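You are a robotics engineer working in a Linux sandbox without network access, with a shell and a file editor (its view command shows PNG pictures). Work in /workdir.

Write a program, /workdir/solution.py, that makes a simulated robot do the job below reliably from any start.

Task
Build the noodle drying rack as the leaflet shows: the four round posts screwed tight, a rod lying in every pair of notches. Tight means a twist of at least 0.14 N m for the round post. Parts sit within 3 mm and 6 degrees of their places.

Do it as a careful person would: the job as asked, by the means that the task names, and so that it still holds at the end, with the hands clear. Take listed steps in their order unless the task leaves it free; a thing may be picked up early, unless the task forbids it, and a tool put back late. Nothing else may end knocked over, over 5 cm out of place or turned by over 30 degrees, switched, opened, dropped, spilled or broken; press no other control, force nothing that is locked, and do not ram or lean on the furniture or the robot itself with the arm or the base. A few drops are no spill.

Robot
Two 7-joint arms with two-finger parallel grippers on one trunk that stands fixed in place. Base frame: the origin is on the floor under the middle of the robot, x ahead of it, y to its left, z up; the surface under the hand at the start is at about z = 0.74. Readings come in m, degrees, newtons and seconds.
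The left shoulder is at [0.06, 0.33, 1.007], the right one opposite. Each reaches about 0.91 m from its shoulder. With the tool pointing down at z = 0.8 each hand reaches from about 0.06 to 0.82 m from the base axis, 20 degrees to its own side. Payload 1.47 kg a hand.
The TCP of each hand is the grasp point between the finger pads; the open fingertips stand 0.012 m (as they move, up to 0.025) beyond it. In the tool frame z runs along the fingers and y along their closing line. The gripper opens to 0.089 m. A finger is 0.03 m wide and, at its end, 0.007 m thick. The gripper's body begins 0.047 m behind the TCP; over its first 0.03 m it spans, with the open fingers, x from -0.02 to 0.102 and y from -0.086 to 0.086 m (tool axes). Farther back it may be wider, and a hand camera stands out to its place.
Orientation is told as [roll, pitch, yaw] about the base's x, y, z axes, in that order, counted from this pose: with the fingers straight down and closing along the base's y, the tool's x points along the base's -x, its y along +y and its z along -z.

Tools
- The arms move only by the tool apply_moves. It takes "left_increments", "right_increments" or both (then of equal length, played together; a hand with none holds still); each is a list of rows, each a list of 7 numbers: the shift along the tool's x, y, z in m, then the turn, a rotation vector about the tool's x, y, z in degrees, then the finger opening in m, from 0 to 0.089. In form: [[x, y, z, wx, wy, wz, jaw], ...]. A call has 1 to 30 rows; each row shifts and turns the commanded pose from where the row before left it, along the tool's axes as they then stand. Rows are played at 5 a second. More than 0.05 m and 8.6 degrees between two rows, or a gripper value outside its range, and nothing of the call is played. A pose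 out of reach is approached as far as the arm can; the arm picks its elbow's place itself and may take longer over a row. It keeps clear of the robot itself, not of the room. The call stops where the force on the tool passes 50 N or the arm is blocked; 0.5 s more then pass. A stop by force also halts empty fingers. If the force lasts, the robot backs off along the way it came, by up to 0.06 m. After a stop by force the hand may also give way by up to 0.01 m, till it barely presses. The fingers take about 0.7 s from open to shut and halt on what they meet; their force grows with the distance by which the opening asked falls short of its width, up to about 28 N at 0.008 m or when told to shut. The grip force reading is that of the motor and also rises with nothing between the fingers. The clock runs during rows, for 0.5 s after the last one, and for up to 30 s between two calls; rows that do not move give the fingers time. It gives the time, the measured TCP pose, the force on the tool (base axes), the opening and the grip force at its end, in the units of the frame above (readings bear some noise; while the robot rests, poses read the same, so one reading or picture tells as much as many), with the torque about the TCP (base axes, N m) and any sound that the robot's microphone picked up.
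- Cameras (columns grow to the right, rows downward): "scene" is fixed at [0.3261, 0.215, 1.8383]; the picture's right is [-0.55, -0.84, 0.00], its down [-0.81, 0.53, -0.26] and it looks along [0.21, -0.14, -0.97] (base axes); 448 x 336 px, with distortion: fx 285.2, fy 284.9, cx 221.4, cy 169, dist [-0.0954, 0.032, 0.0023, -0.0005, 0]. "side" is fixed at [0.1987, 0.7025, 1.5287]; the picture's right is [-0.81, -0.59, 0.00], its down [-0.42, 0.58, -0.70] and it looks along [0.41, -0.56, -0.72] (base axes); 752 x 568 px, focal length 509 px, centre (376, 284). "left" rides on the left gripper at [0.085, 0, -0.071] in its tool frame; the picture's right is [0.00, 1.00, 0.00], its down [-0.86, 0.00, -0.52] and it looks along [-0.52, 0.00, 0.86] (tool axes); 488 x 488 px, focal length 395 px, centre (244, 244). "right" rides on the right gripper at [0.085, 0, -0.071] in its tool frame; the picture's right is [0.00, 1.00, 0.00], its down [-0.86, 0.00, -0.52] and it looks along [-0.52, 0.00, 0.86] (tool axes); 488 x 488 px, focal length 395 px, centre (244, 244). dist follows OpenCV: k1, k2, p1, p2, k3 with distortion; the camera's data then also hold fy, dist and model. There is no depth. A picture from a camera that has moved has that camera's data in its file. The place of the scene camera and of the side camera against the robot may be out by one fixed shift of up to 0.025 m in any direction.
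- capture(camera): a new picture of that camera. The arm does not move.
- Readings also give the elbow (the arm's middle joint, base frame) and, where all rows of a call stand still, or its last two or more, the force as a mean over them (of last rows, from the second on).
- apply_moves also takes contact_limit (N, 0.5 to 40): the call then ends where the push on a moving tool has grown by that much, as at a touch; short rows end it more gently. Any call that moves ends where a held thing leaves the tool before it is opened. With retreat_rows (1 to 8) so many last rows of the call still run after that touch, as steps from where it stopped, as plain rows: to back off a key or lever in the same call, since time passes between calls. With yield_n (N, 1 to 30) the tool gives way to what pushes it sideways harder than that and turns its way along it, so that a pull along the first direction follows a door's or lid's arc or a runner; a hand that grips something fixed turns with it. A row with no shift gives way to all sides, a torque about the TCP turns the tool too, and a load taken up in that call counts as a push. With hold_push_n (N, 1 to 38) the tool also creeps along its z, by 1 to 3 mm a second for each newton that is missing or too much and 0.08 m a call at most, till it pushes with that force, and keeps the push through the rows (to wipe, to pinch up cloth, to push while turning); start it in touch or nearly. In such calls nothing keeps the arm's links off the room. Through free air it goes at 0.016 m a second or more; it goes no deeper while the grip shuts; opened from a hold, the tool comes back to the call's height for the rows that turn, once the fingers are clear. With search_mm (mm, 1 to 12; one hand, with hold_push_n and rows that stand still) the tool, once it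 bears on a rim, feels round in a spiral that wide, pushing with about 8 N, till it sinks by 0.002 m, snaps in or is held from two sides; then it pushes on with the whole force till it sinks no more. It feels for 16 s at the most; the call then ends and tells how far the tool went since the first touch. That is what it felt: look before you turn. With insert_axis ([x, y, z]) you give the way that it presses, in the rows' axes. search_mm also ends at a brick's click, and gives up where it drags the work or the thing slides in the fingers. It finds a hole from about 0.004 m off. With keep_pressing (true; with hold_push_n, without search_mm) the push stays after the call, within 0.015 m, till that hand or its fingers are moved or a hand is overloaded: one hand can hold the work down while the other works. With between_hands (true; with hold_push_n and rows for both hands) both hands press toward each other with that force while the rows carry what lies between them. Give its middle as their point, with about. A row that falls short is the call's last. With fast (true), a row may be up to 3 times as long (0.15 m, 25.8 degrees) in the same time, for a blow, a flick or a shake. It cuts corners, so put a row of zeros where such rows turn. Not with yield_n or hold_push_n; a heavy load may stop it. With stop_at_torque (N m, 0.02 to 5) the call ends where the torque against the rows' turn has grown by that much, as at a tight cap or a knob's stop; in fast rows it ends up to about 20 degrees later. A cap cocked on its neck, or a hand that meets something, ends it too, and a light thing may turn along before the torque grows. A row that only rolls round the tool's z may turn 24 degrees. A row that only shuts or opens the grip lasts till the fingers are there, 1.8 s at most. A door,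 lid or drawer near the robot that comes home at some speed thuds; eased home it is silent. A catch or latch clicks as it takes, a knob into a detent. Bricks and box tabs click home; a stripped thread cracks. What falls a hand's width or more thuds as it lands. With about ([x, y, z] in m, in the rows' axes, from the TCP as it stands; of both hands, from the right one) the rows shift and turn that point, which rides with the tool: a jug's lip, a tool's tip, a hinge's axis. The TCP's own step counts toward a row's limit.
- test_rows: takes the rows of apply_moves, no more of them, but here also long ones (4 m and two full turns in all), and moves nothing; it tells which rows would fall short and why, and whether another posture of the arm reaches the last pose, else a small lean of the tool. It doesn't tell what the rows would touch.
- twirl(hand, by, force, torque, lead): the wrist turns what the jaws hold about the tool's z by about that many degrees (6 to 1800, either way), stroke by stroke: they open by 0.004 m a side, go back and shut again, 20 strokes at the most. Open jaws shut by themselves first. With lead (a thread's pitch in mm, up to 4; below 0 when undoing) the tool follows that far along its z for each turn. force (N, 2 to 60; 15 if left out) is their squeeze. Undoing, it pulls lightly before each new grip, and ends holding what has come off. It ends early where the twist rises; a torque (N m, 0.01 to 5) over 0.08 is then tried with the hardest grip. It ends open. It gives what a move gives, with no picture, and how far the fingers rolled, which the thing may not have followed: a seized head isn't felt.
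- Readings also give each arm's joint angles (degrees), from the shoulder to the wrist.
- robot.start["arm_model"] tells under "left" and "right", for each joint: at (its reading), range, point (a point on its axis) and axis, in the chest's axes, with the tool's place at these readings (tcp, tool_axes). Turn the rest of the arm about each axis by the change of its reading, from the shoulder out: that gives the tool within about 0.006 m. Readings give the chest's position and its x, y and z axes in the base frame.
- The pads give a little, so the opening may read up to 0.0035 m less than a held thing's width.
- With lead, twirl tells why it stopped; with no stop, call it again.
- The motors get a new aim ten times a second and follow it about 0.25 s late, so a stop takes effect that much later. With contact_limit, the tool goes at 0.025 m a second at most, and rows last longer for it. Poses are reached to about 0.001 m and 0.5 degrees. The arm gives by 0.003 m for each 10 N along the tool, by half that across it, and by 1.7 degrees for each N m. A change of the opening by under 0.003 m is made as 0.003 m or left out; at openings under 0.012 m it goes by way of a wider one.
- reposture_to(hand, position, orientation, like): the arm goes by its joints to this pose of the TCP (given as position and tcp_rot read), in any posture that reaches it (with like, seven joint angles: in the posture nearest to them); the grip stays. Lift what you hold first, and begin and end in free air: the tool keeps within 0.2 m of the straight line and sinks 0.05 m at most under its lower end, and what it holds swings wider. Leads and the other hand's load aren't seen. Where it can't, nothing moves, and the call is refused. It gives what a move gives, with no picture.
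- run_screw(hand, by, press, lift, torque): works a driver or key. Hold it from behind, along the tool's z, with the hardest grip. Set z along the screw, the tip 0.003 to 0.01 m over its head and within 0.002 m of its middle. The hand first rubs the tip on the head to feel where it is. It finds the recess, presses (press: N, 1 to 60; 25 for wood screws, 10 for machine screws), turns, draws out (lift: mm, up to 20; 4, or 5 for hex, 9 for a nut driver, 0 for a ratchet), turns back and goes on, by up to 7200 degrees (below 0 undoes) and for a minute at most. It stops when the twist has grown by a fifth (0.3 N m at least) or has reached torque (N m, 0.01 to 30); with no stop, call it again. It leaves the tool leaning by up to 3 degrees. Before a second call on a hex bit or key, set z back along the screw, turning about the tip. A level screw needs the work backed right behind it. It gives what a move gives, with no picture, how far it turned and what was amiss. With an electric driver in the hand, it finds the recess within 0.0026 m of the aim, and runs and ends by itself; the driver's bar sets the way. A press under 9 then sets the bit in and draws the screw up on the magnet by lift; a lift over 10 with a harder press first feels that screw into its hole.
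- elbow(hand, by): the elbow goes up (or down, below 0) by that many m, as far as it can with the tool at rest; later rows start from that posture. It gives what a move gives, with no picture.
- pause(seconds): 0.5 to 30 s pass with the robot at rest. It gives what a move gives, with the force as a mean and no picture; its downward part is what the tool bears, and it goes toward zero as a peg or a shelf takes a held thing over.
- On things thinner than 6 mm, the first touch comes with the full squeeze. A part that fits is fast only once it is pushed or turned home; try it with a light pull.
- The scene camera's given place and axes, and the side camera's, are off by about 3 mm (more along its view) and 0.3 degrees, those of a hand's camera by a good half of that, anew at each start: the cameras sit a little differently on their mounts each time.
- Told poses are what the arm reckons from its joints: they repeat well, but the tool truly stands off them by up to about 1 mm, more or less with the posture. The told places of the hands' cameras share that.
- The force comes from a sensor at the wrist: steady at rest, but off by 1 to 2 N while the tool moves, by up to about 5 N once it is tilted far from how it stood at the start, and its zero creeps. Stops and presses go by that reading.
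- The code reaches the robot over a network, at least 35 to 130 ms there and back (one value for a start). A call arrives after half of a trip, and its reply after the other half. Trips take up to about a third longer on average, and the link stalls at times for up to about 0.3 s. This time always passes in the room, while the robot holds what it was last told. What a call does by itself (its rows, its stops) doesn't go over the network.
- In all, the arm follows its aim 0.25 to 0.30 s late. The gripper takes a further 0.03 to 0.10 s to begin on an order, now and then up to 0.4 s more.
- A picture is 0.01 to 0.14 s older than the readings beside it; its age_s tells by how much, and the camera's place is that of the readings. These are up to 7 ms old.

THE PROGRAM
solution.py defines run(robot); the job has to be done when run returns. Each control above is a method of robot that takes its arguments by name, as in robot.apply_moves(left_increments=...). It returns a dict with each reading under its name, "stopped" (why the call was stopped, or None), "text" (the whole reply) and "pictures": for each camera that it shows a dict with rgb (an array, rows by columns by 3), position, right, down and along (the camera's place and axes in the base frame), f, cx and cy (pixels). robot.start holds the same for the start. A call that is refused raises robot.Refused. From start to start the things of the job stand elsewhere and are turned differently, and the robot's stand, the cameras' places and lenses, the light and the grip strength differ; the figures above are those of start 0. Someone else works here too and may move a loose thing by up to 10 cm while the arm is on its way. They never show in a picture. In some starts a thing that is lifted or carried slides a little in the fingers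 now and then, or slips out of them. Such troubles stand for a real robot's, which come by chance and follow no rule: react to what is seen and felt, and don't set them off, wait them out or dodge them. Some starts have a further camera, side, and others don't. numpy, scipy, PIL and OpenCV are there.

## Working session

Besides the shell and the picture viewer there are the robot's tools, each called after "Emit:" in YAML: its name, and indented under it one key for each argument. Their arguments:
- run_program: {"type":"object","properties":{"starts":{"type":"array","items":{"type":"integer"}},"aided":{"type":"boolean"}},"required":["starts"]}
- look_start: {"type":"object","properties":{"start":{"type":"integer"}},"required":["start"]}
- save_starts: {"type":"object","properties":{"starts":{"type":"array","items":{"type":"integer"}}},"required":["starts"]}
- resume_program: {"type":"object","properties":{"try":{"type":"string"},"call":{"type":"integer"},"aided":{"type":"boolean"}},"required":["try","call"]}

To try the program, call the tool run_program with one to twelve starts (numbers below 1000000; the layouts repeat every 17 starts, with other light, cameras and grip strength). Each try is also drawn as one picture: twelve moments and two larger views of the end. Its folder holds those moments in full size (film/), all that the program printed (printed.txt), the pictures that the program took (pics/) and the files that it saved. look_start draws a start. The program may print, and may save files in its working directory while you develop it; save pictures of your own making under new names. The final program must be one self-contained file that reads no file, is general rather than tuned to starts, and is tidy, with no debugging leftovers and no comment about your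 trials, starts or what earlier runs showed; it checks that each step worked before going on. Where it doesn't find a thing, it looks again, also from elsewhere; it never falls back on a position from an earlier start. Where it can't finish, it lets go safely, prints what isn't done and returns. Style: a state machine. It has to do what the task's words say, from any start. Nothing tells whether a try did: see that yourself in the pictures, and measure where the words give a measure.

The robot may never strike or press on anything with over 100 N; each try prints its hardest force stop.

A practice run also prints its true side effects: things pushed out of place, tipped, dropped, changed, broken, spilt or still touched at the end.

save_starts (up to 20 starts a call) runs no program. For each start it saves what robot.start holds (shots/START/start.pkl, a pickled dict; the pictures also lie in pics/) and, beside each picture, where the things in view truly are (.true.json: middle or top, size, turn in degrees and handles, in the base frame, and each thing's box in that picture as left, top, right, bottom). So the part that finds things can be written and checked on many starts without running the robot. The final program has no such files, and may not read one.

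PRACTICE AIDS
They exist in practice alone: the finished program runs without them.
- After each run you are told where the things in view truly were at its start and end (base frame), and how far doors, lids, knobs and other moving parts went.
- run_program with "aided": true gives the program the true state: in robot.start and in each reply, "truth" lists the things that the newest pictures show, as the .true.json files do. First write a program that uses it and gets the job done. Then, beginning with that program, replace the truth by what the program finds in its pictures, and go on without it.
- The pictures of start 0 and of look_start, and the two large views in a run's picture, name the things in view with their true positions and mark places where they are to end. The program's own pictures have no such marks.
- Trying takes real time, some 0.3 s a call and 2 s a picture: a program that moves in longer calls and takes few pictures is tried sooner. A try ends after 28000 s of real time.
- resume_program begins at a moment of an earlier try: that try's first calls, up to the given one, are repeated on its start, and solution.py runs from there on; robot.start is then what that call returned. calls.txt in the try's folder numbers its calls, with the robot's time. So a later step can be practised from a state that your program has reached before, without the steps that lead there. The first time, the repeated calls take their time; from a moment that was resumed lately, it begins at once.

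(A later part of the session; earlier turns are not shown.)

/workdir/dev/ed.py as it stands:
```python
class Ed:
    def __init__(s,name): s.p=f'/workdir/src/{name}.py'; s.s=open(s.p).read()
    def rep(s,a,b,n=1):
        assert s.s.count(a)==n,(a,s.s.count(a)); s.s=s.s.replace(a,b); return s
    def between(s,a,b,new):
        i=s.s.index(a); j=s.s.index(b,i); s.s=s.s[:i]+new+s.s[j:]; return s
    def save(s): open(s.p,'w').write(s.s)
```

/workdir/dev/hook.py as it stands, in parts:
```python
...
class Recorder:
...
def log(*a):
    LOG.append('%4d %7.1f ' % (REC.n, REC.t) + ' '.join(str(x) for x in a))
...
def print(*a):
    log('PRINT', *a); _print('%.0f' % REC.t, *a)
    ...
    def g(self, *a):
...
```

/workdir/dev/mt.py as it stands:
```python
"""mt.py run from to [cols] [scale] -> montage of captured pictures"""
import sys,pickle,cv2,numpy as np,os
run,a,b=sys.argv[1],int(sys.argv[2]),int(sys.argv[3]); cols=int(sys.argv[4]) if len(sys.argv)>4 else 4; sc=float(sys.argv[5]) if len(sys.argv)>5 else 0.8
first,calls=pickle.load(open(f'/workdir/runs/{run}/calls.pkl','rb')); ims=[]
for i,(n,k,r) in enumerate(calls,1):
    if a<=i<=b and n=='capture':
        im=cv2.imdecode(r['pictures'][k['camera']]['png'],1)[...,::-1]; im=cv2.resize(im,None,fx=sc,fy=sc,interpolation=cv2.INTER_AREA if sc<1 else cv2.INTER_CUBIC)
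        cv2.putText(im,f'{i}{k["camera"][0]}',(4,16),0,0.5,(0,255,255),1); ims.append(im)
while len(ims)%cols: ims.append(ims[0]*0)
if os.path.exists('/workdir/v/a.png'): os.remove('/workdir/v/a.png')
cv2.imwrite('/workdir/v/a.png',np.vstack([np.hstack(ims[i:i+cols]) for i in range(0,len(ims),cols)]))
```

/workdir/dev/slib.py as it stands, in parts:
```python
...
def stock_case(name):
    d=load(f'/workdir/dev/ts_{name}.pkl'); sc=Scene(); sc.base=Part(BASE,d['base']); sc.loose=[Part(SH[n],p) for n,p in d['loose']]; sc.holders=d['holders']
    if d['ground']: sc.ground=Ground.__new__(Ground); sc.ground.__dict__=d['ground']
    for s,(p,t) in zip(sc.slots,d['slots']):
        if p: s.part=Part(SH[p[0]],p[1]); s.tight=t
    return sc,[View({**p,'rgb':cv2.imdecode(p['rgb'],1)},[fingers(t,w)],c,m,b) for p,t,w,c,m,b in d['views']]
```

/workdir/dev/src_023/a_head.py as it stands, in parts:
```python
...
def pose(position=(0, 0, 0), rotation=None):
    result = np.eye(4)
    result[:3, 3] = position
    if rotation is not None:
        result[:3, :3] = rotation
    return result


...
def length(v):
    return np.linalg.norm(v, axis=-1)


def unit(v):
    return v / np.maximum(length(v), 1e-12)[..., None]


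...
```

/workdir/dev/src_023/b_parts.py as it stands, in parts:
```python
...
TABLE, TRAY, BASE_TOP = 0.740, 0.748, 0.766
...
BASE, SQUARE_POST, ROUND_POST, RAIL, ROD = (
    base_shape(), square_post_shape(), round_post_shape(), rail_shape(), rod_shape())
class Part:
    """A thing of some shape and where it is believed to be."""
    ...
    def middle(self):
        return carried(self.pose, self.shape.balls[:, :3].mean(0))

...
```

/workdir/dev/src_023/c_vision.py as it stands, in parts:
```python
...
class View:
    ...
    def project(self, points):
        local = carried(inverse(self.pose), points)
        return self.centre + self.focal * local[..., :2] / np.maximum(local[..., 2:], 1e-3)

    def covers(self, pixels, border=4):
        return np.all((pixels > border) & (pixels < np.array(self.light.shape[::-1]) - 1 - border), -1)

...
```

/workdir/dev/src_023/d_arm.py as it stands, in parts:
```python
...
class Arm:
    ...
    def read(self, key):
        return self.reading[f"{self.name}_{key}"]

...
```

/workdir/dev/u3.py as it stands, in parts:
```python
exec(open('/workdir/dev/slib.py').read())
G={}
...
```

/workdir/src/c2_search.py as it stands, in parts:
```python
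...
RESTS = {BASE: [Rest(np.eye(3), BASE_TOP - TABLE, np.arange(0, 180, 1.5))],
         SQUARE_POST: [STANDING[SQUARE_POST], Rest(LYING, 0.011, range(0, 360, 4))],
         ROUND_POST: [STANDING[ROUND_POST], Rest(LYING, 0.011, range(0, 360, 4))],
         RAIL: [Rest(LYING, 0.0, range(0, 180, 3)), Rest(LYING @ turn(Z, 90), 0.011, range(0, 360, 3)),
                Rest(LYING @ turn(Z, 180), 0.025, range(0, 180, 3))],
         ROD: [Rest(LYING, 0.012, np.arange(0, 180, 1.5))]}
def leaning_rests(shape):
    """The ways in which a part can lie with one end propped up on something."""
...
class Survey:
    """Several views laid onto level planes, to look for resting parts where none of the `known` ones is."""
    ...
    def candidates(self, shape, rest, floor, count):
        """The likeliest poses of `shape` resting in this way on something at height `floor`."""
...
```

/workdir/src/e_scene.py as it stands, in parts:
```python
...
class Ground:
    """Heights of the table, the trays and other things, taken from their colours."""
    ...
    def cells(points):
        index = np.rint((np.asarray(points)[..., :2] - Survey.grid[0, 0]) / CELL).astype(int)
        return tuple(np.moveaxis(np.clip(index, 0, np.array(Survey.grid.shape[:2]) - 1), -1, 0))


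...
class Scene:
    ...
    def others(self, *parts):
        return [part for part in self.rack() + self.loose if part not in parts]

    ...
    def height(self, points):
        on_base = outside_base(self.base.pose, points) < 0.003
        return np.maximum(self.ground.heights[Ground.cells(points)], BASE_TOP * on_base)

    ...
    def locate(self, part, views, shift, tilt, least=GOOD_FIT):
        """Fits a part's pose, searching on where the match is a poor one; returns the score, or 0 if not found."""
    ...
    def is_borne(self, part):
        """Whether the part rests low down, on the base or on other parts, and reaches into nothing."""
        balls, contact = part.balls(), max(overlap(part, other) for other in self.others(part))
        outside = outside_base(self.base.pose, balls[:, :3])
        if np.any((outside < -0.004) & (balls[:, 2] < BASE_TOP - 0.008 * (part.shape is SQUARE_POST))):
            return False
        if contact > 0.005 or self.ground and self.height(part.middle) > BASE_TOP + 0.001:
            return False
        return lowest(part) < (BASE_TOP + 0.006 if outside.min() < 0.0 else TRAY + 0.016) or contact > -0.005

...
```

View /workdir/v/a.png

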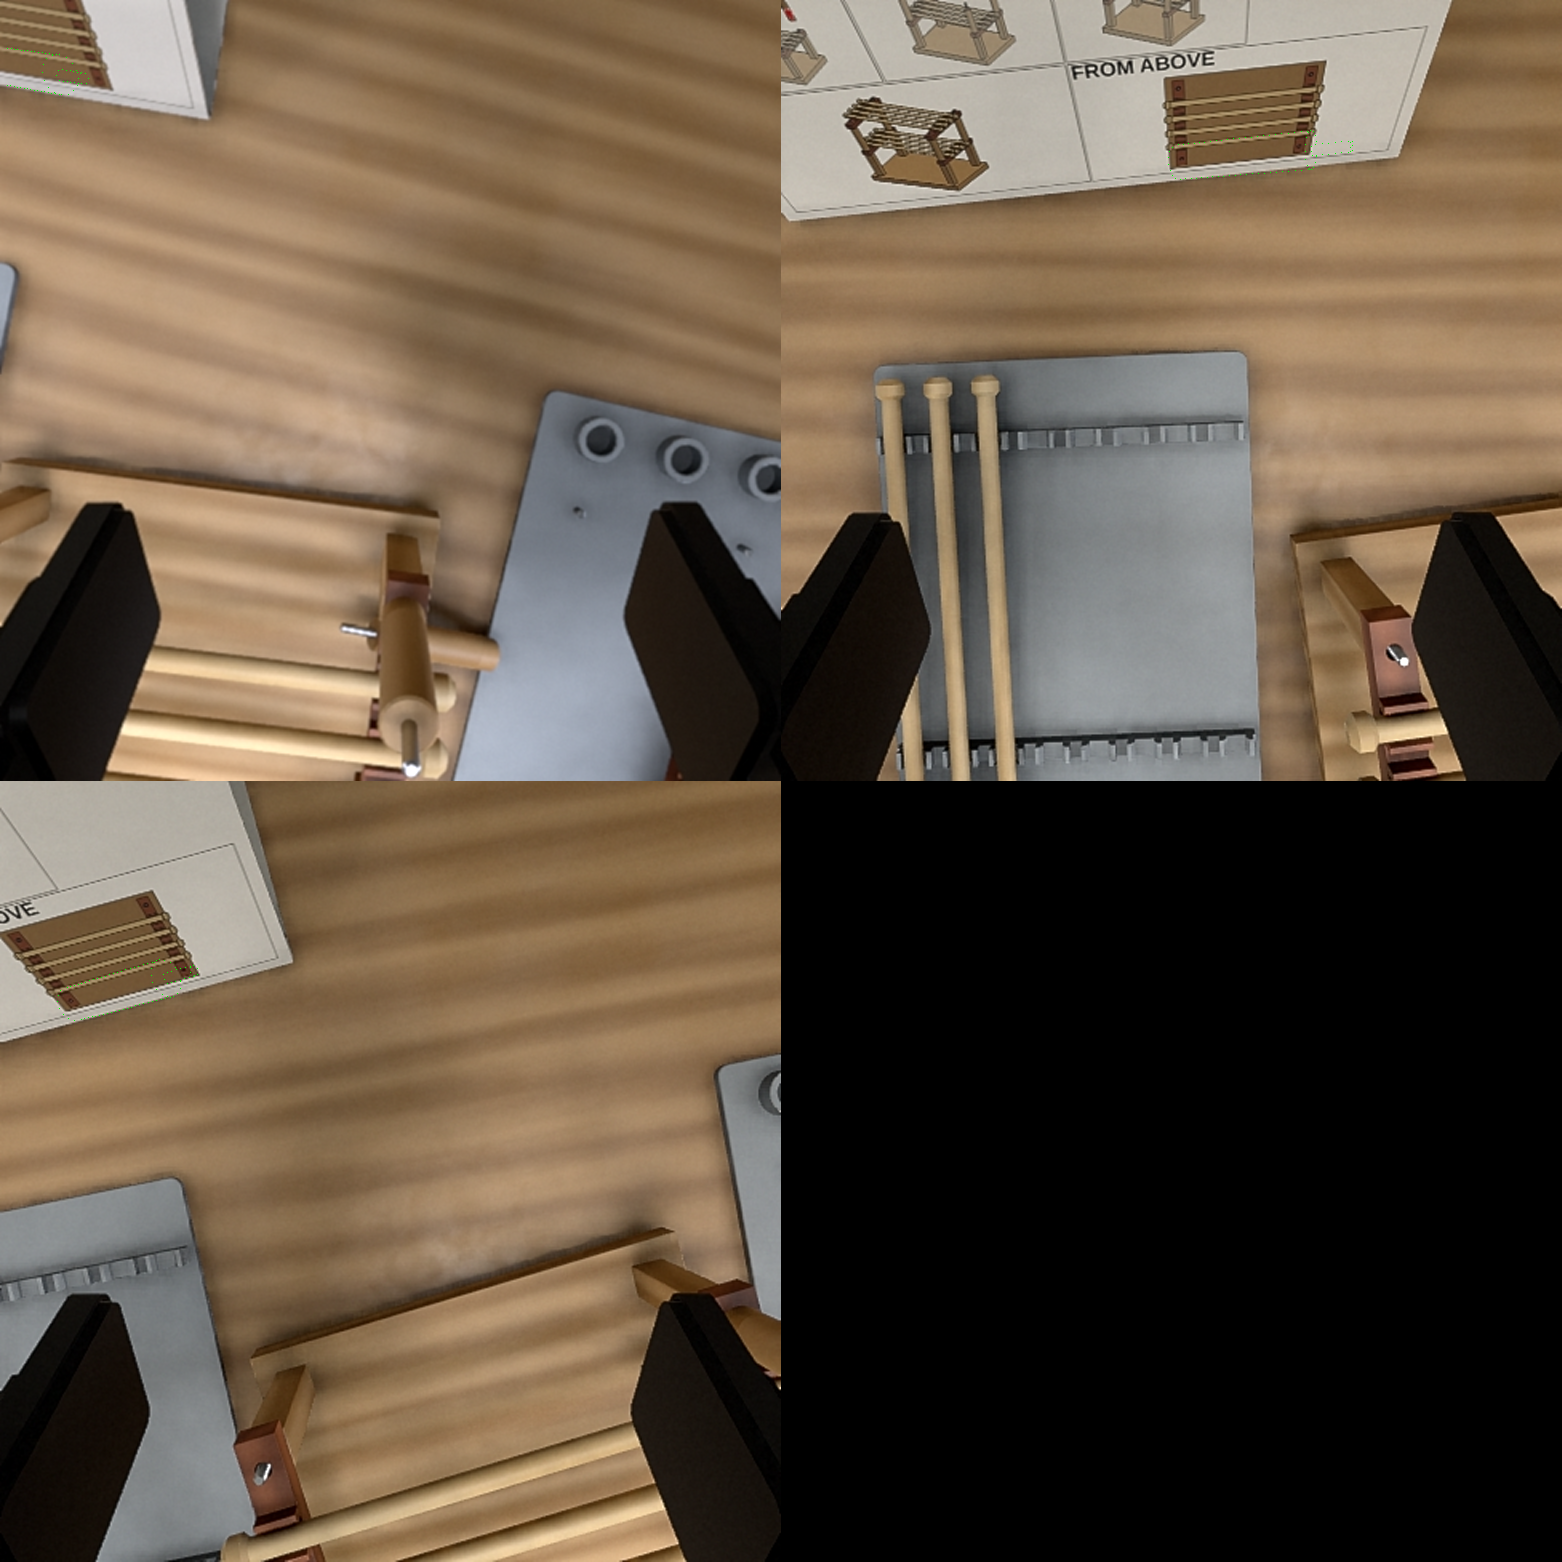

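```bash
cd /workdir; python3 - <<'E'
exec(open('dev/ed.py').read())
e=Ed('e_scene')
e.rep("""        if contact > 0.005 or self.ground and self.height(part.middle) > BASE_TOP + 0.001:
""","""        if contact > 0.005 or self.ground and np.mean(self.ground.heights[Ground.cells(balls)] > TRAY + 0.005) > 0.2:
""")
e.save()
E
grep -h "PRINT\|found" runs/023_start0/log.txt | cut -c1-170 | sed -n 20,80p
cat > dev/u5.py <<'E'
exec(open('/workdir/dev/slib.py').read())
sc,views=stock_case(sys.argv[1]); p=np.array(eval(sys.argv[2]))
ims=[]
for v in views:
    u=v.project(p)
    if v.covers(u,-30):
        im=cv2.getRectSubPix(v.colour[...,::-1].clip(0,255).astype(np.uint8),(200,200),tuple(map(float,u))); im=cv2.resize(im,None,fx=2,fy=2,interpolation=cv2.INTER_CUBIC); cv2.putText(im,v.camera+str(views.index(v)),(3,14),0,.5,(0,255,255)); ims.append(im)
save('v/a.png',ims,4)
E
python3 dev/u5.py 023_start0_963 "[0.6,-0.06,0.77]"
```

```text
  51    93.0       found square post [ 0.6418 -0.3095  0.8211] axis [-0.0075 -0.0011  1.    ] x [-0.0233  0.9997  0.001 ] 0.62
 117   242.2 PRINT DROP square post at [0.3857 0.1663 0.959 ] edge 0.298
 118   243.2 PRINT stopped while trying to bring it over its place and look at both: dropped on purpose
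 119   244.2 PRINT a square post slipped out of the fingers
 158   296.3       found square post [0.3854 0.1676 0.8386] axis [ 0.0002 -0.004   1.    ] x [0.9942 0.1079 0.0002] 0.76
 167   333.1 PRINT DROP square post at [ 0.409  -0.084   0.9088] edge 0.298
 168   334.1 PRINT stopped while trying to bring it over its place and look at both: dropped on purpose
 169   335.1 PRINT a square post slipped out of the fingers
 209   387.8       found square post [ 0.4049 -0.0323  0.8383] axis [ 0.001  -0.0014  1.    ] x [ 0.917   0.3988 -0.0003] 0.73
 276   530.0 PRINT DROP rail at [ 0.4478 -0.2494  0.9616] edge 0.298
 277   531.0 PRINT stopped while trying to bring it over its place and look at both: dropped on purpose
 278   532.0 PRINT a rail slipped out of the fingers
 318   586.7       found rail [ 0.4459 -0.2475  0.7595] axis [ 1.     -0.0047 -0.0023] x [0.0023 0.0043 1.    ] 0.75
 360   664.9 PRINT DROP rod at [0.504  0.2801 1.0157] edge 0.298
 361   665.9 PRINT stopped while trying to bring it over its place and look at both: dropped on purpose
 362   666.9 PRINT a rod slipped out of the fingers
 402   719.3       found rod [0.5031 0.2809 0.7625] axis [ 1.     -0.0019  0.0005] x [-0.0005  0.      1.    ] 0.82
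 481   878.2 PRINT DROP rod at [ 0.3586 -0.0244  0.991 ] edge 0.298
 482   879.2 PRINT stopped while trying to bring it over its place and look at both: dropped on purpose
 483   880.2 PRINT a rod slipped out of the fingers
 523   936.3       found rod [0.5437 0.0718 0.7668] axis [-0.0966  0.9953  0.0049] x [-0.0034 -0.0052  1.    ] 0.51
 632  1205.4 PRINT DROP round post at [ 0.579  -0.1736  1.0665] edge 0.298
 633  1206.4 PRINT stopped while trying to bring it over its place and look at both: dropped on purpose
 634  1207.4 PRINT a round post slipped out of the fingers
 673  1261.7       found round post [0.7863 0.4253 0.8135] axis [-0.1367  0.029   0.9902] x [0.9906 0.0007 0.1368] 0.59
 685  1313.4 PRINT DROP round post at [ 0.4194 -0.1044  1.0166] edge 0.298
 686  1314.4 PRINT stopped while trying to bring it over its place and look at both: dropped on purpose
 687  1315.4 PRINT a round post slipped out of the fingers
 725  1364.7       found round post [ 0.4857 -0.0948  0.7803] axis [0.1409 0.9207 0.364 ] x [-0.0628 -0.3586  0.9314] 0.58
 807  1600.5 PRINT a round post is not where it was seen
 844  1651.5       found round post [0.8116 0.2053 0.802 ] axis [-0.1402 -0.0269  0.9898] x [ 0.9901 -0.0011  0.1402] 0.61
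 926  1777.3 PRINT a round post is not where it was seen
 963  1827.9       found round post [0.7926 0.247  0.7715] axis [-0.0509  0.998  -0.0371] x [-0.0021  0.0371  0.9993] 0.58
 969  1866.4 PRINT stopped while trying to take the part: the fingers met something on the way down
1026  1960.1 PRINT a round post is not where it was seen
1064  2014.0       found round post [ 0.6444 -0.0591  0.7534] axis [-0.4773  0.8786 -0.0132] x [-0.006   0.0117  0.9999] 0.63
1099  2109.2 PRINT step 5, round post at [0.125, -0.085, 0.111] on the base: it does not go in
1105  2135.3 PRINT step 5, round post at [0.125, -0.085, 0.111] on the base: it does not go in
1190  2329.8 PRINT stopped while trying to take the part: the fingers met something on the way down
1275  2450.6 PRINT stopped while trying to take the part: the fingers met something on the way down
1319  2519.1 PRINT stopped while trying to take the part: the fingers met something on the way down
1364  2588.8 PRINT stopped while trying to take the part: the fingers met something on the way down
1403  2643.1 PRINT step 5, round post at [0.125, 0.085, 0.111] on the base: no way to get a part there
1441  2700.7       found round post [0.7946 0.4246 0.8118] axis [-0.0428  0.0234  0.9988] x [0.9991 0.0004 0.0428] 0.65
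1444  2716.6 PRINT a round post is not where it was seen
1482  2772.1       found round post [0.7983 0.2163 0.7724] axis [ 0.0666 -0.9977  0.0128] x [-0.0007  0.0128  0.9999] 0.60
1488  2811.1 PRINT stopped while trying to take the part: the fingers met something on the way down
1532  2882.4 PRINT stopped while trying to take the part: the fingers met something on the way down
1573  2943.9 PRINT not done: step 5, round post at [0.125, 0.085, 0.111] on the base is missing
```

View /workdir/v/a.png

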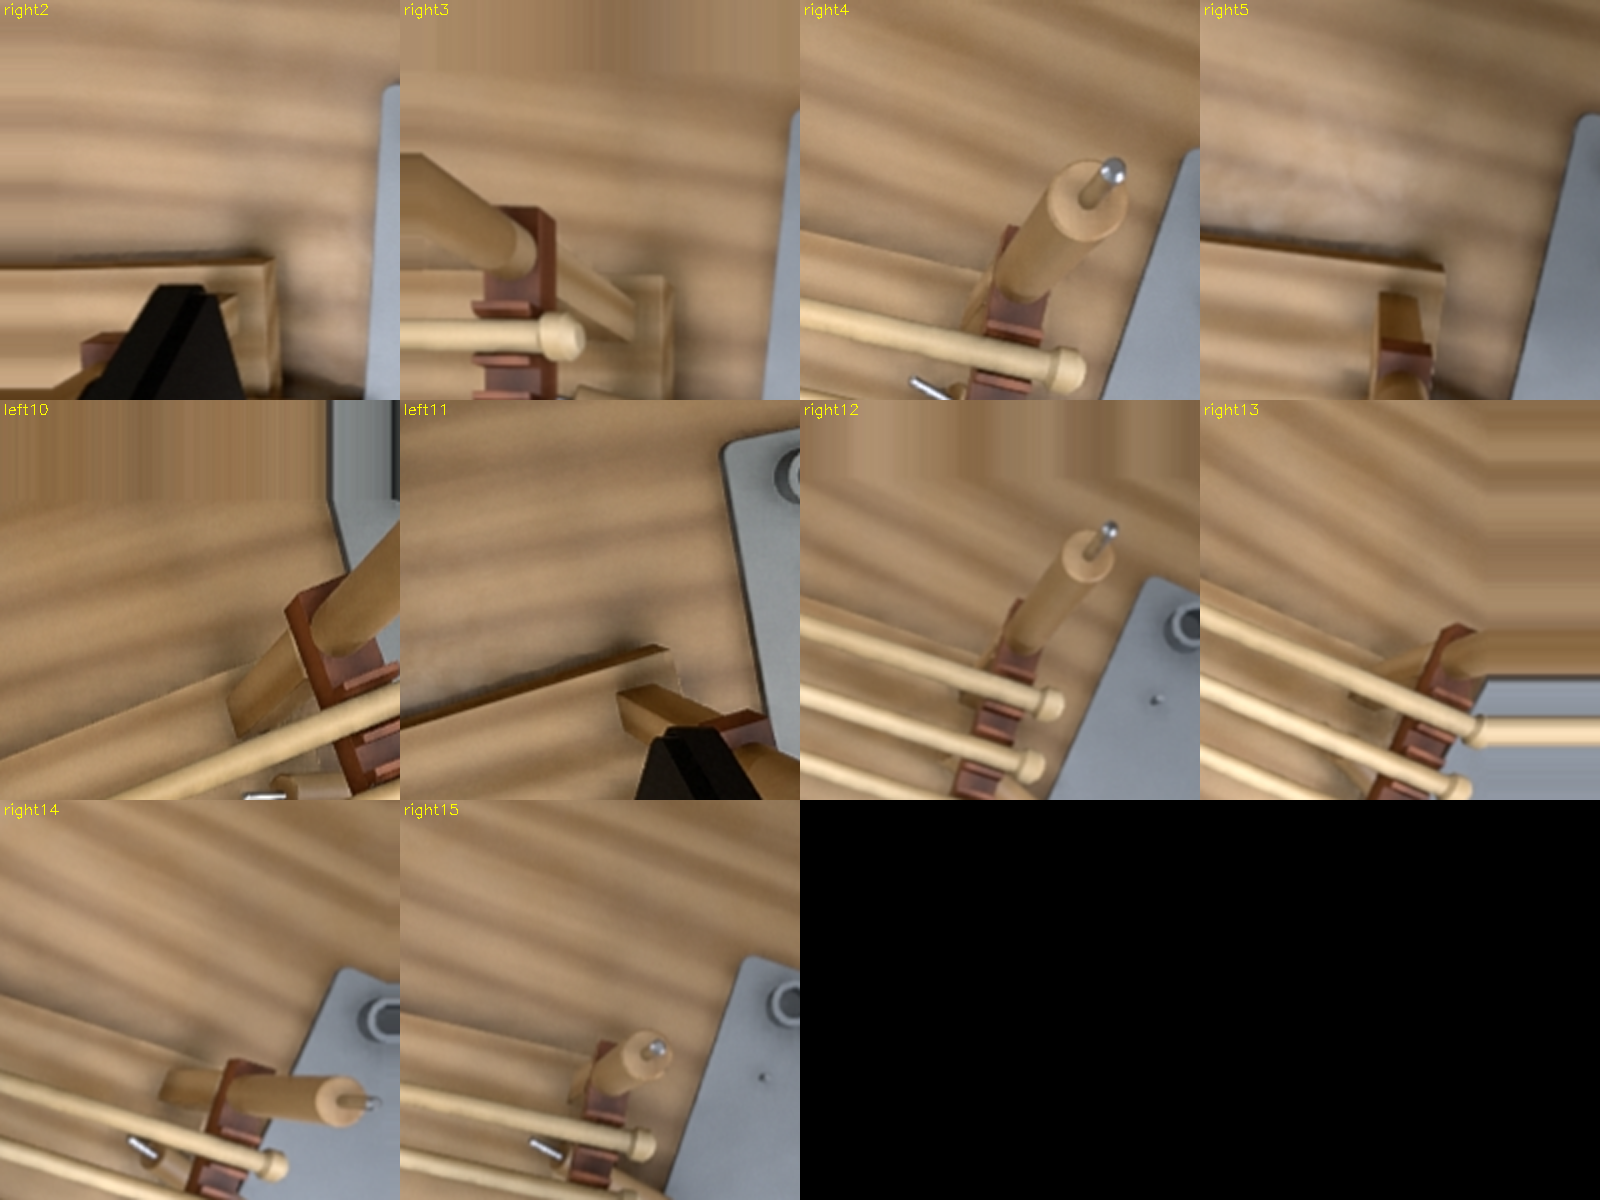

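```bash
cd /workdir; dev/lg 023_start0 798 808 200 | grep -v "^ *[0-9]* [0-9.]* fit rod" | tail -22; cat > dev/u1.py <<'E'
exec(open('/workdir/dev/slib.py').read())
def mk(shape,mid,ax):
    ax=unit(np.array(ax)); x=unit(np.cross(np.cross(ax,Z),ax)); p=Part(shape,pose((0,0,0),np.column_stack([x,np.cross(ax,x),ax]))); p.pose[:3,3]=np.array(mid)-p.middle; return p
for name,mid,ax,rests,floor in (('023_start0_673',[0.6444,-0.0592,0.7531],[-0.479,0.8776,-0.02],RESTS[ROUND_POST][1:],TRAY-0.004),('023_start0_844',[0.4857,-0.0948,0.7803],[0.1409,0.9207,0.364],list(leaning_rests(ROUND_POST)),TRAY-0.003)):
    sc,views=stock_case(name); p=mk(ROUND_POST,mid,ax)
    print(name,'score',sc.locate(p,views,0.003,1.5,0.1),p.middle,p.pose[:3,2],[ (v.camera,int(v.covers(v.project(p.middle)))) for v in views])
    survey=Survey(views,sc.others(sc.base))
    for rest in rests:
        c=survey.candidates(ROUND_POST,rest,floor,40)
        print([(i,np.round(g.middle,3).tolist()) for i,g in enumerate(c) if length(g.middle-p.middle)<0.03][:3], [np.round(g.middle[:2],2).tolist() for g in c[:6]])
E
python3 dev/u1.py; python3 dev/u5.py 023_start0_673 "[0.6444,-0.0592,0.7531]"
```

```text
 798 1587.4 r 1 p [0.3733 -0.088 0.9716] [0.1 -0.3 -158.4] F [0.0 -0.1 0.5] T [0.03 0.01 -0.02] w 0.0371 j [ 5 30 8] 
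 799 1588.8 r 4 p [0.3728 -0.088 0.9727] [-0.2 0.1 -155.4] F [0.4 -0.3 0.6] T [0.06 0.07 -0.02] w 0.0371 j [ 5 30 5] 
 799 1588.8 twist 0.170
 800 1590.0 r 3 p [0.3727 -0.088 0.9728] [-0.2 0.2 -155.4] F [0.5 -0.2 0.7] T [0.04 0.07 -0.02] w 0.0371 j [ 5 30 5] 
 801 1591.5 r 4 p [0.3721 -0.0877 1.0015] [-0.2 0.2 -155.4] F [0.1 -0.2 0.9] T [0.03 0.02 -0.02] w 0.0371 j [ 5 29 5] 
 802 1592.9 r 4 p [0.3726 -0.088 1.047] [-0.2 0.2 -155.5] F [0.2 -0.1 0.8] T [0.02 0.03 -0.01] w 0.0371 j [ 5 28 5] 
 802 1592.9 CHECK right step 5 round post at [-0.125 0.085 0.111]
 803 1592.9 fit round post 1 views 1 score 0.71 88 at [ 0.3707 -0.0883 0.94 ] d [-0.7 0.7 0.1] [ 0.2 0.1 -0. ]
 803 1592.9 CHOOSE right step 5 round post at [-0.125 0.085 0.111]
 804 1596.2 r 12 p [0.3621 -0.471 1.1117] [-5.1 14.0 159.4] F [-0.1 -0.2 0.5] T [0.05 0.0 -0.01] w 0.0889 j [-17 -9 -4] 
 805 1596.2 APPROACH left step 5 round post at [0.125 -0.085 0.111]
 805 1596.2 plan left [0.7852 0.4254 0.8193] cost 4.9 lean [15.0834 -1.3985] [ 6.5029 -2.5725] grip [-0.0096 0. 0.0924] CARRY
 806 1600.5 l 14 p [0.7796 0.4265 0.9194] [2.3 14.9 -176.9] F [0.9 0.2 -1.6] T [-0.03 0.06 -0.02] w 0.0367 j [-12 5 -6] 
 807 1600.5 fit round post 1 views 1 score 0.10 89 at [0.7852 0.4254 0.8193] d [ 1.7 7.3 -0. ] [ 0.1 -0. 0.5]
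 807 1600.5 PRINT a round post is not where it was seen
 807 1600.5 SURVEY left step 5 round post at [0.125 -0.085 0.111]
 808 1603.4 l 10 p [0.5062 0.4686 1.0874] [-0.1 28.2 -172.0] F [1.0 0.7 -0.6] T [-0.07 0.05 -0.05] w 0.0889 j [-19 0 -15] 
023_start0_673 score 0.0 [ 0.6444 -0.0592  0.7531] [-0.479   0.8776 -0.02  ] [('left', 0), ('left', 0), ('left', 0), ('left', 0), ('left', 1), ('left', 1), ('right', 0), ('right', 0), ('right', 1), ('right', 1), ('right', 1), ('right', 1), ('left', 1), ('left', 0), ('left', 1), ('left', 1)]
[] [[0.8, 0.25], [0.8, 0.22], [0.35, -0.04], [0.35, -0.05], [0.77, 0.3], [0.77, 0.27]]
023_start0_844 score 0.0 [ 0.4857 -0.0948  0.7803] [0.1409 0.9207 0.364 ] [('right', 0), ('right', 0), ('right', 1), ('right', 1), ('right', 1), ('right', 1), ('left', 0), ('left', 0), ('left', 0), ('left', 0), ('left', 1), ('left', 1), ('right', 1), ('right', 1), ('right', 1), ('right', 1)]
[] [[0.8, 0.25], [0.8, 0.22], [0.8, 0.25], [0.35, -0.05], [0.51, -0.04], [0.77, 0.32]]
[] [[0.8, 0.25], [0.8, 0.22], [0.8, 0.25], [0.35, -0.03], [0.35, -0.05], [0.55, 0.16]]
[] [[0.82, 0.25], [0.8, 0.22], [0.8, 0.25], [0.8, 0.23], [0.83, 0.22], [0.78, 0.25]]
[] [[0.8, 0.22], [0.8, 0.25], [0.35, -0.03], [0.77, 0.3], [0.77, 0.31], [0.77, 0.28]]
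[] [[0.8, 0.22], [0.8, 0.25], [0.35, -0.03], [0.83, 0.21], [0.82, 0.26], [0.35, -0.02]]
[] [[0.8, 0.22], [0.8, 0.25], [0.82, 0.22], [0.8, 0.25], [0.35, -0.03], [0.35, -0.02]]
```

View /workdir/v/a.png

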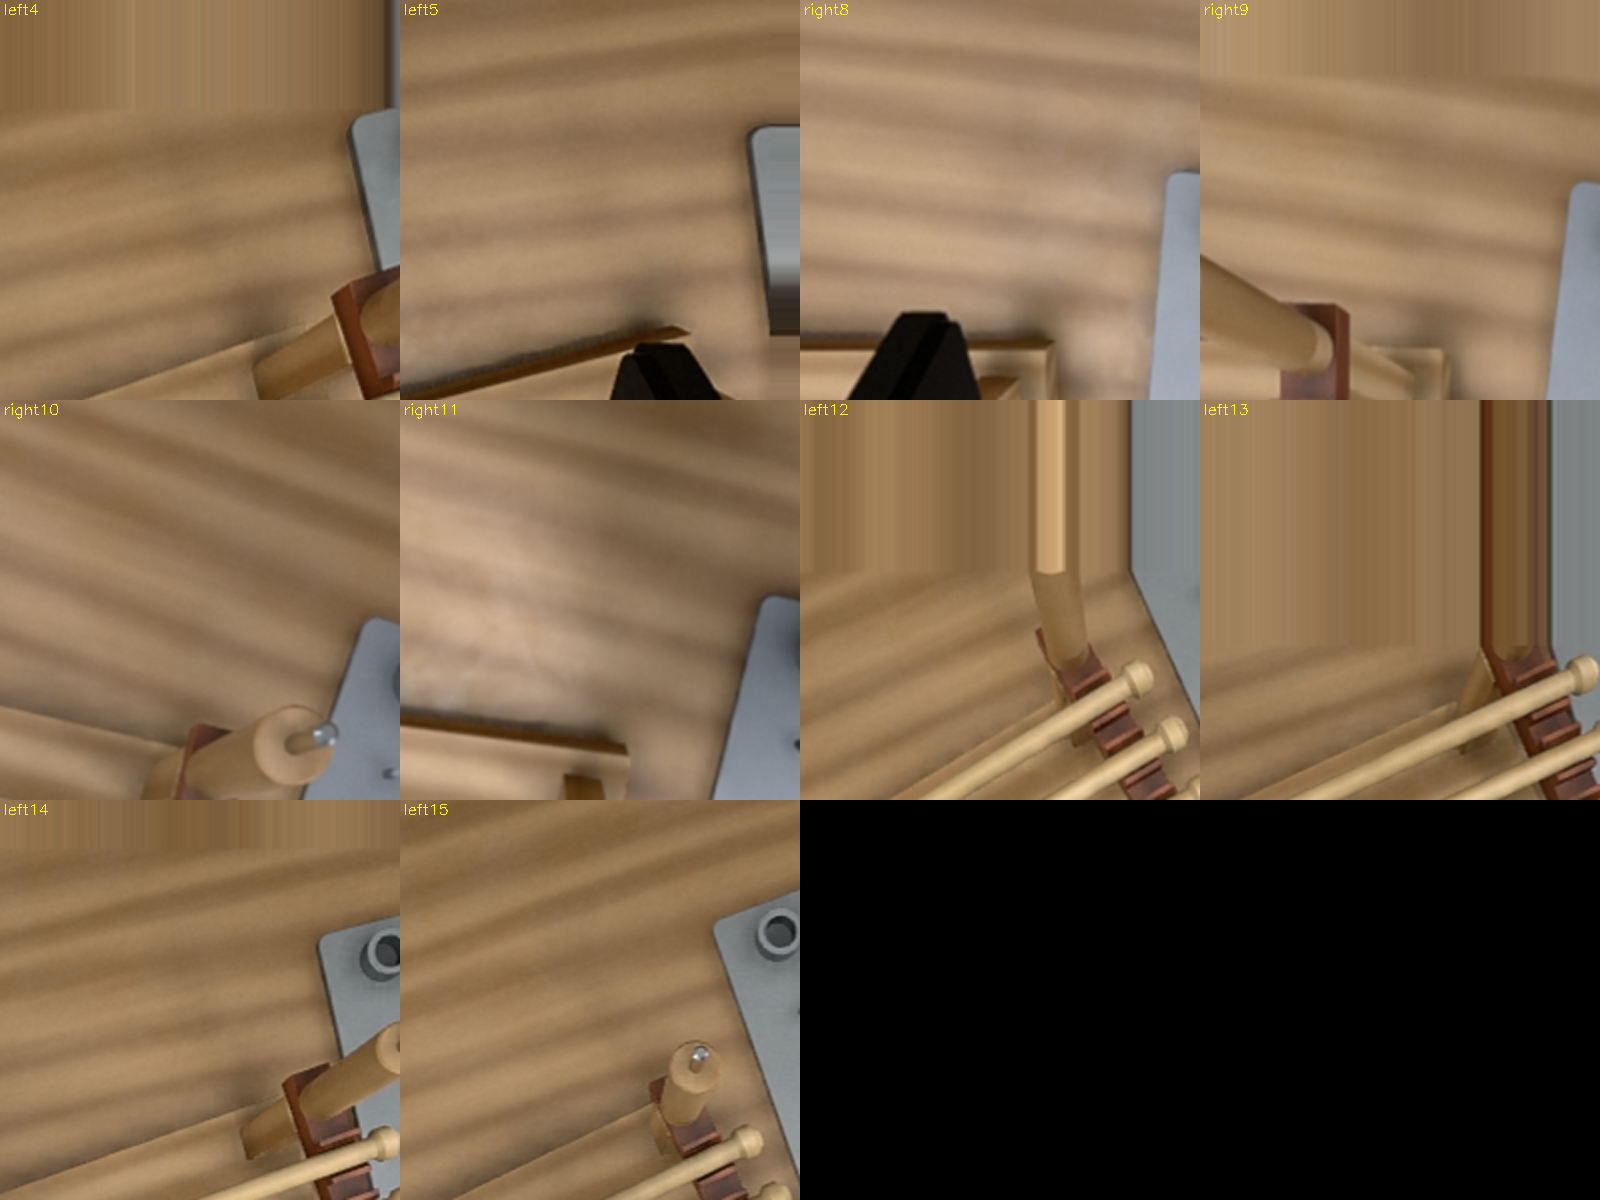

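```bash
cd /workdir; dev/lg 023_start0 626 636 200 | tail -14; python3 dev/mt.py 023_start0 636 674 4 0.8
```

```text
 629 1199.7 r 1 p [0.5872 -0.2494 0.8409] [-0.1 7.7 -168.3] F [0.4 -0.7 0.5] T [0.11 0.07 0.0] w 0.0217 j [ 0 9 -1] 
 630 1201.1 r 3 p [0.5866 -0.2496 0.8757] [-0.1 7.7 -168.3] F [0.0 -0.4 0.0] T [0.06 0.01 -0.01] w 0.0217 j [-1 10 -2] 
 630 1201.1 CARRY right step 5 round post at [0.125 -0.085 0.111]
 631 1204.0 r 11 p [0.5871 -0.2492 1.0668] [-0.1 7.7 -168.3] F [0.0 -0.4 0.1] T [0.07 0.02 0.0] w 0.0217 j [-1 10 -3] 
 632 1205.4 r 4 p [0.579 -0.1736 1.0665] [0.1 7.5 -161.4] F [0.5 -0.8 0.3] T [0.11 0.08 0.01] w 0.0262 j [ 4 14 -1] ['heard: thud']
 632 1205.4 PRINT DROP round post at [ 0.579 -0.1736 1.0665] edge 0.298
 633 1206.4 r 1 p [0.579 -0.1734 1.0664] [0.0 7.5 -161.4] F [0.3 -0.4 0.1] T [0.08 0.06 0.0] w 0.0 j [ 4 14 -1] ['heard: thud']
 633 1206.4 PRINT stopped while trying to bring it over its place and look at both: dropped on purpose
 633 1206.4 RECOVER right step 5 round post at [0.125 -0.085 0.111]
 634 1207.4 r 2 p [0.579 -0.1735 1.0664] [0.0 7.5 -161.5] F [0.4 -0.4 0.1] T [0.07 0.06 0.0] w 0.0 j [ 4 14 -1] ['heard: thud']
 634 1207.4 PRINT a round post slipped out of the fingers
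 635 1208.4 r 1 p [0.5789 -0.1734 1.0665] [0.0 7.5 -161.5] F [0.3 -0.3 0.2] T [0.06 0.06 0.0] w 0.0147 j [ 4 14 -1] 
 636 1210.2 r 6 p [0.5783 -0.1743 1.1364] [0.0 7.5 -161.4] F [0.0 -0.3 0.3] T [0.06 0.01 0.0] w 0.0147 j [ 4 14 -1] 
 636 1210.2 SURVEY right step 5 round post at [0.125 -0.085 0.111]
```

View /workdir/v/a.png

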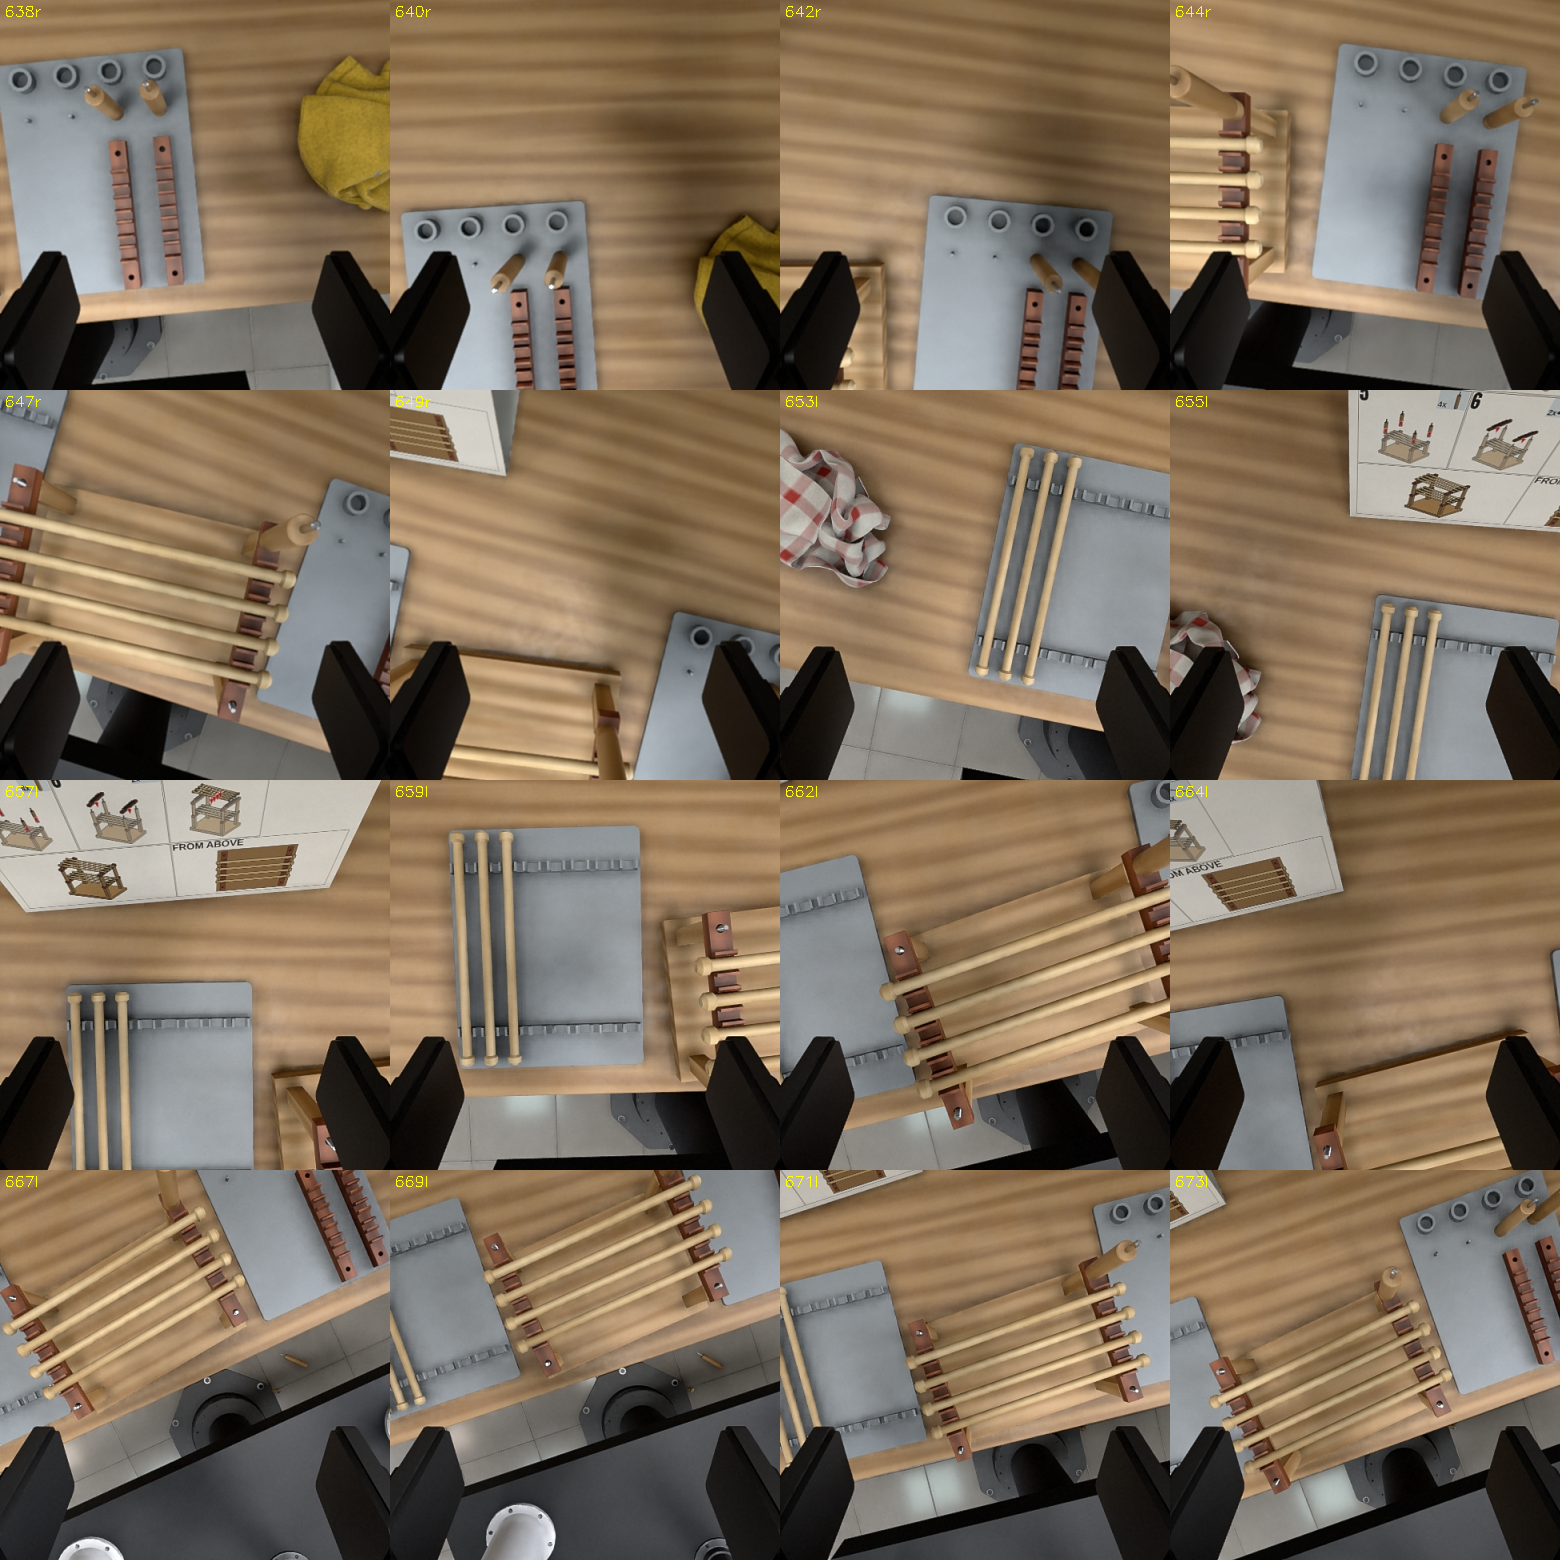

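```bash
cd /workdir; python3 - <<'E'
import glob,re,os
for f in sorted(glob.glob('runs/*/log.txt')):
    L=open(f).read().split('\n')
    n=sum(' CARRY ' in l and 'plan' not in l for l in L)
    out=[]
    for i,l in enumerate(L):
        if 'slipped out' in l and not any('DROP' in x for x in L[i-8:i]):
            moves=[x for x in L[:i] if re.match(r'\s*\d+\s+[\d.]+\s+[lr] \d+ p',x)]
            # last closing
            ws=[float(re.search(r' w ([\d.]+)',x).group(1)) for x in moves]
            k=len(moves)-1
            while k>0 and not (ws[k]>0.009): k-=1
            j=k
            while j>0 and abs(ws[j-1]-ws[k])<0.003: j-=1
            P=lambda x:re.search(r'p \[([^\]]*)\]',x).group(1)
            T=lambda x:float(x.split()[1])
            found=[x for x in L[i:i+400] if 'found' in x][:1]
            out.append(f"   {l.split('PRINT')[1][:24]:24} dt {T(moves[k+1])-T(moves[j]):5.1f} from {P(moves[j])} at {P(moves[k+1])} -> {found[0].split('found')[1][:48] if found else None}")
    if n>8: print(f.split('/')[1],n,'carries'); [print(o) for o in out]
E
```

```text
016_start0 26 carries
    a square post slipped o dt   4.0 from 0.6424, -0.3688, 0.8555 at 0.5907, -0.3159, 1.0093 ->  square post [ 0.6166 -0.3414  0.8205] axis [-0.
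    a round post slipped ou dt   3.5 from 0.5864, -0.2496, 0.8409 at 0.5869, -0.2496, 1.0239 ->  round post [ 0.589  -0.2492  0.8115] axis [0.00
017_start102 25 carries
017_start103 21 carries
    a rod slipped out of th dt   6.8 from 0.6378, 0.3767, 0.7768 at 0.6373, 0.262, 1.053 ->  rod [0.6524 0.2792 0.7629] axis [ 1.     -0.001
017_start107 18 carries
017_start111 26 carries
    a rail slipped out of t dt   3.0 from 0.5311, -0.3456, 0.7805 at 0.5306, -0.3452, 0.9019 ->  rail [ 0.5575 -0.3383  0.7593] axis [-0.9993  0
    a rod slipped out of th dt   9.2 from 0.6537, 0.3594, 0.777 at 0.6497, -0.0097, 1.0673 ->  rod [0.6131 0.0065 1.0081] axis [0.999  0.0436 
019_start104 20 carries
019_start105 24 carries
019_start106 21 carries
019_start108 14 carries
019_start109 20 carries
019_start110 12 carries
019_start113 21 carries
022_start114 21 carries
    a square post slipped o dt   4.4 from 0.7413, -0.4196, 0.8558 at 0.6848, -0.3717, 1.0085 ->  square post [ 0.7145 -0.3929  0.8211] axis [-0.
    a rail slipped out of t dt   1.3 from 0.5137, -0.4196, 0.7746 at 0.5137, -0.4193, 0.81 ->  rail [ 0.5469 -0.42    0.7598] axis [ 1.      0
022_start115 19 carries
022_start117 20 carries
022_start118 14 carries
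    a round post slipped ou dt   8.5 from 0.7388, -0.4692, 0.842 at 0.5061, -0.1451, 1.0165 -> : {'round post': 1}
022_start125 20 carries
022_start127 20 carries
022_start129 22 carries
    a rail slipped out of t dt   4.6 from 0.5624, -0.1894, 0.7769 at 0.5682, -0.1316, 0.9833 ->  rail [ 0.5849 -0.1602  0.7602] axis [ 1.     -0
022_start130 19 carries
023_start0 22 carries
023_start4 19 carries
023_start7 24 carries
```

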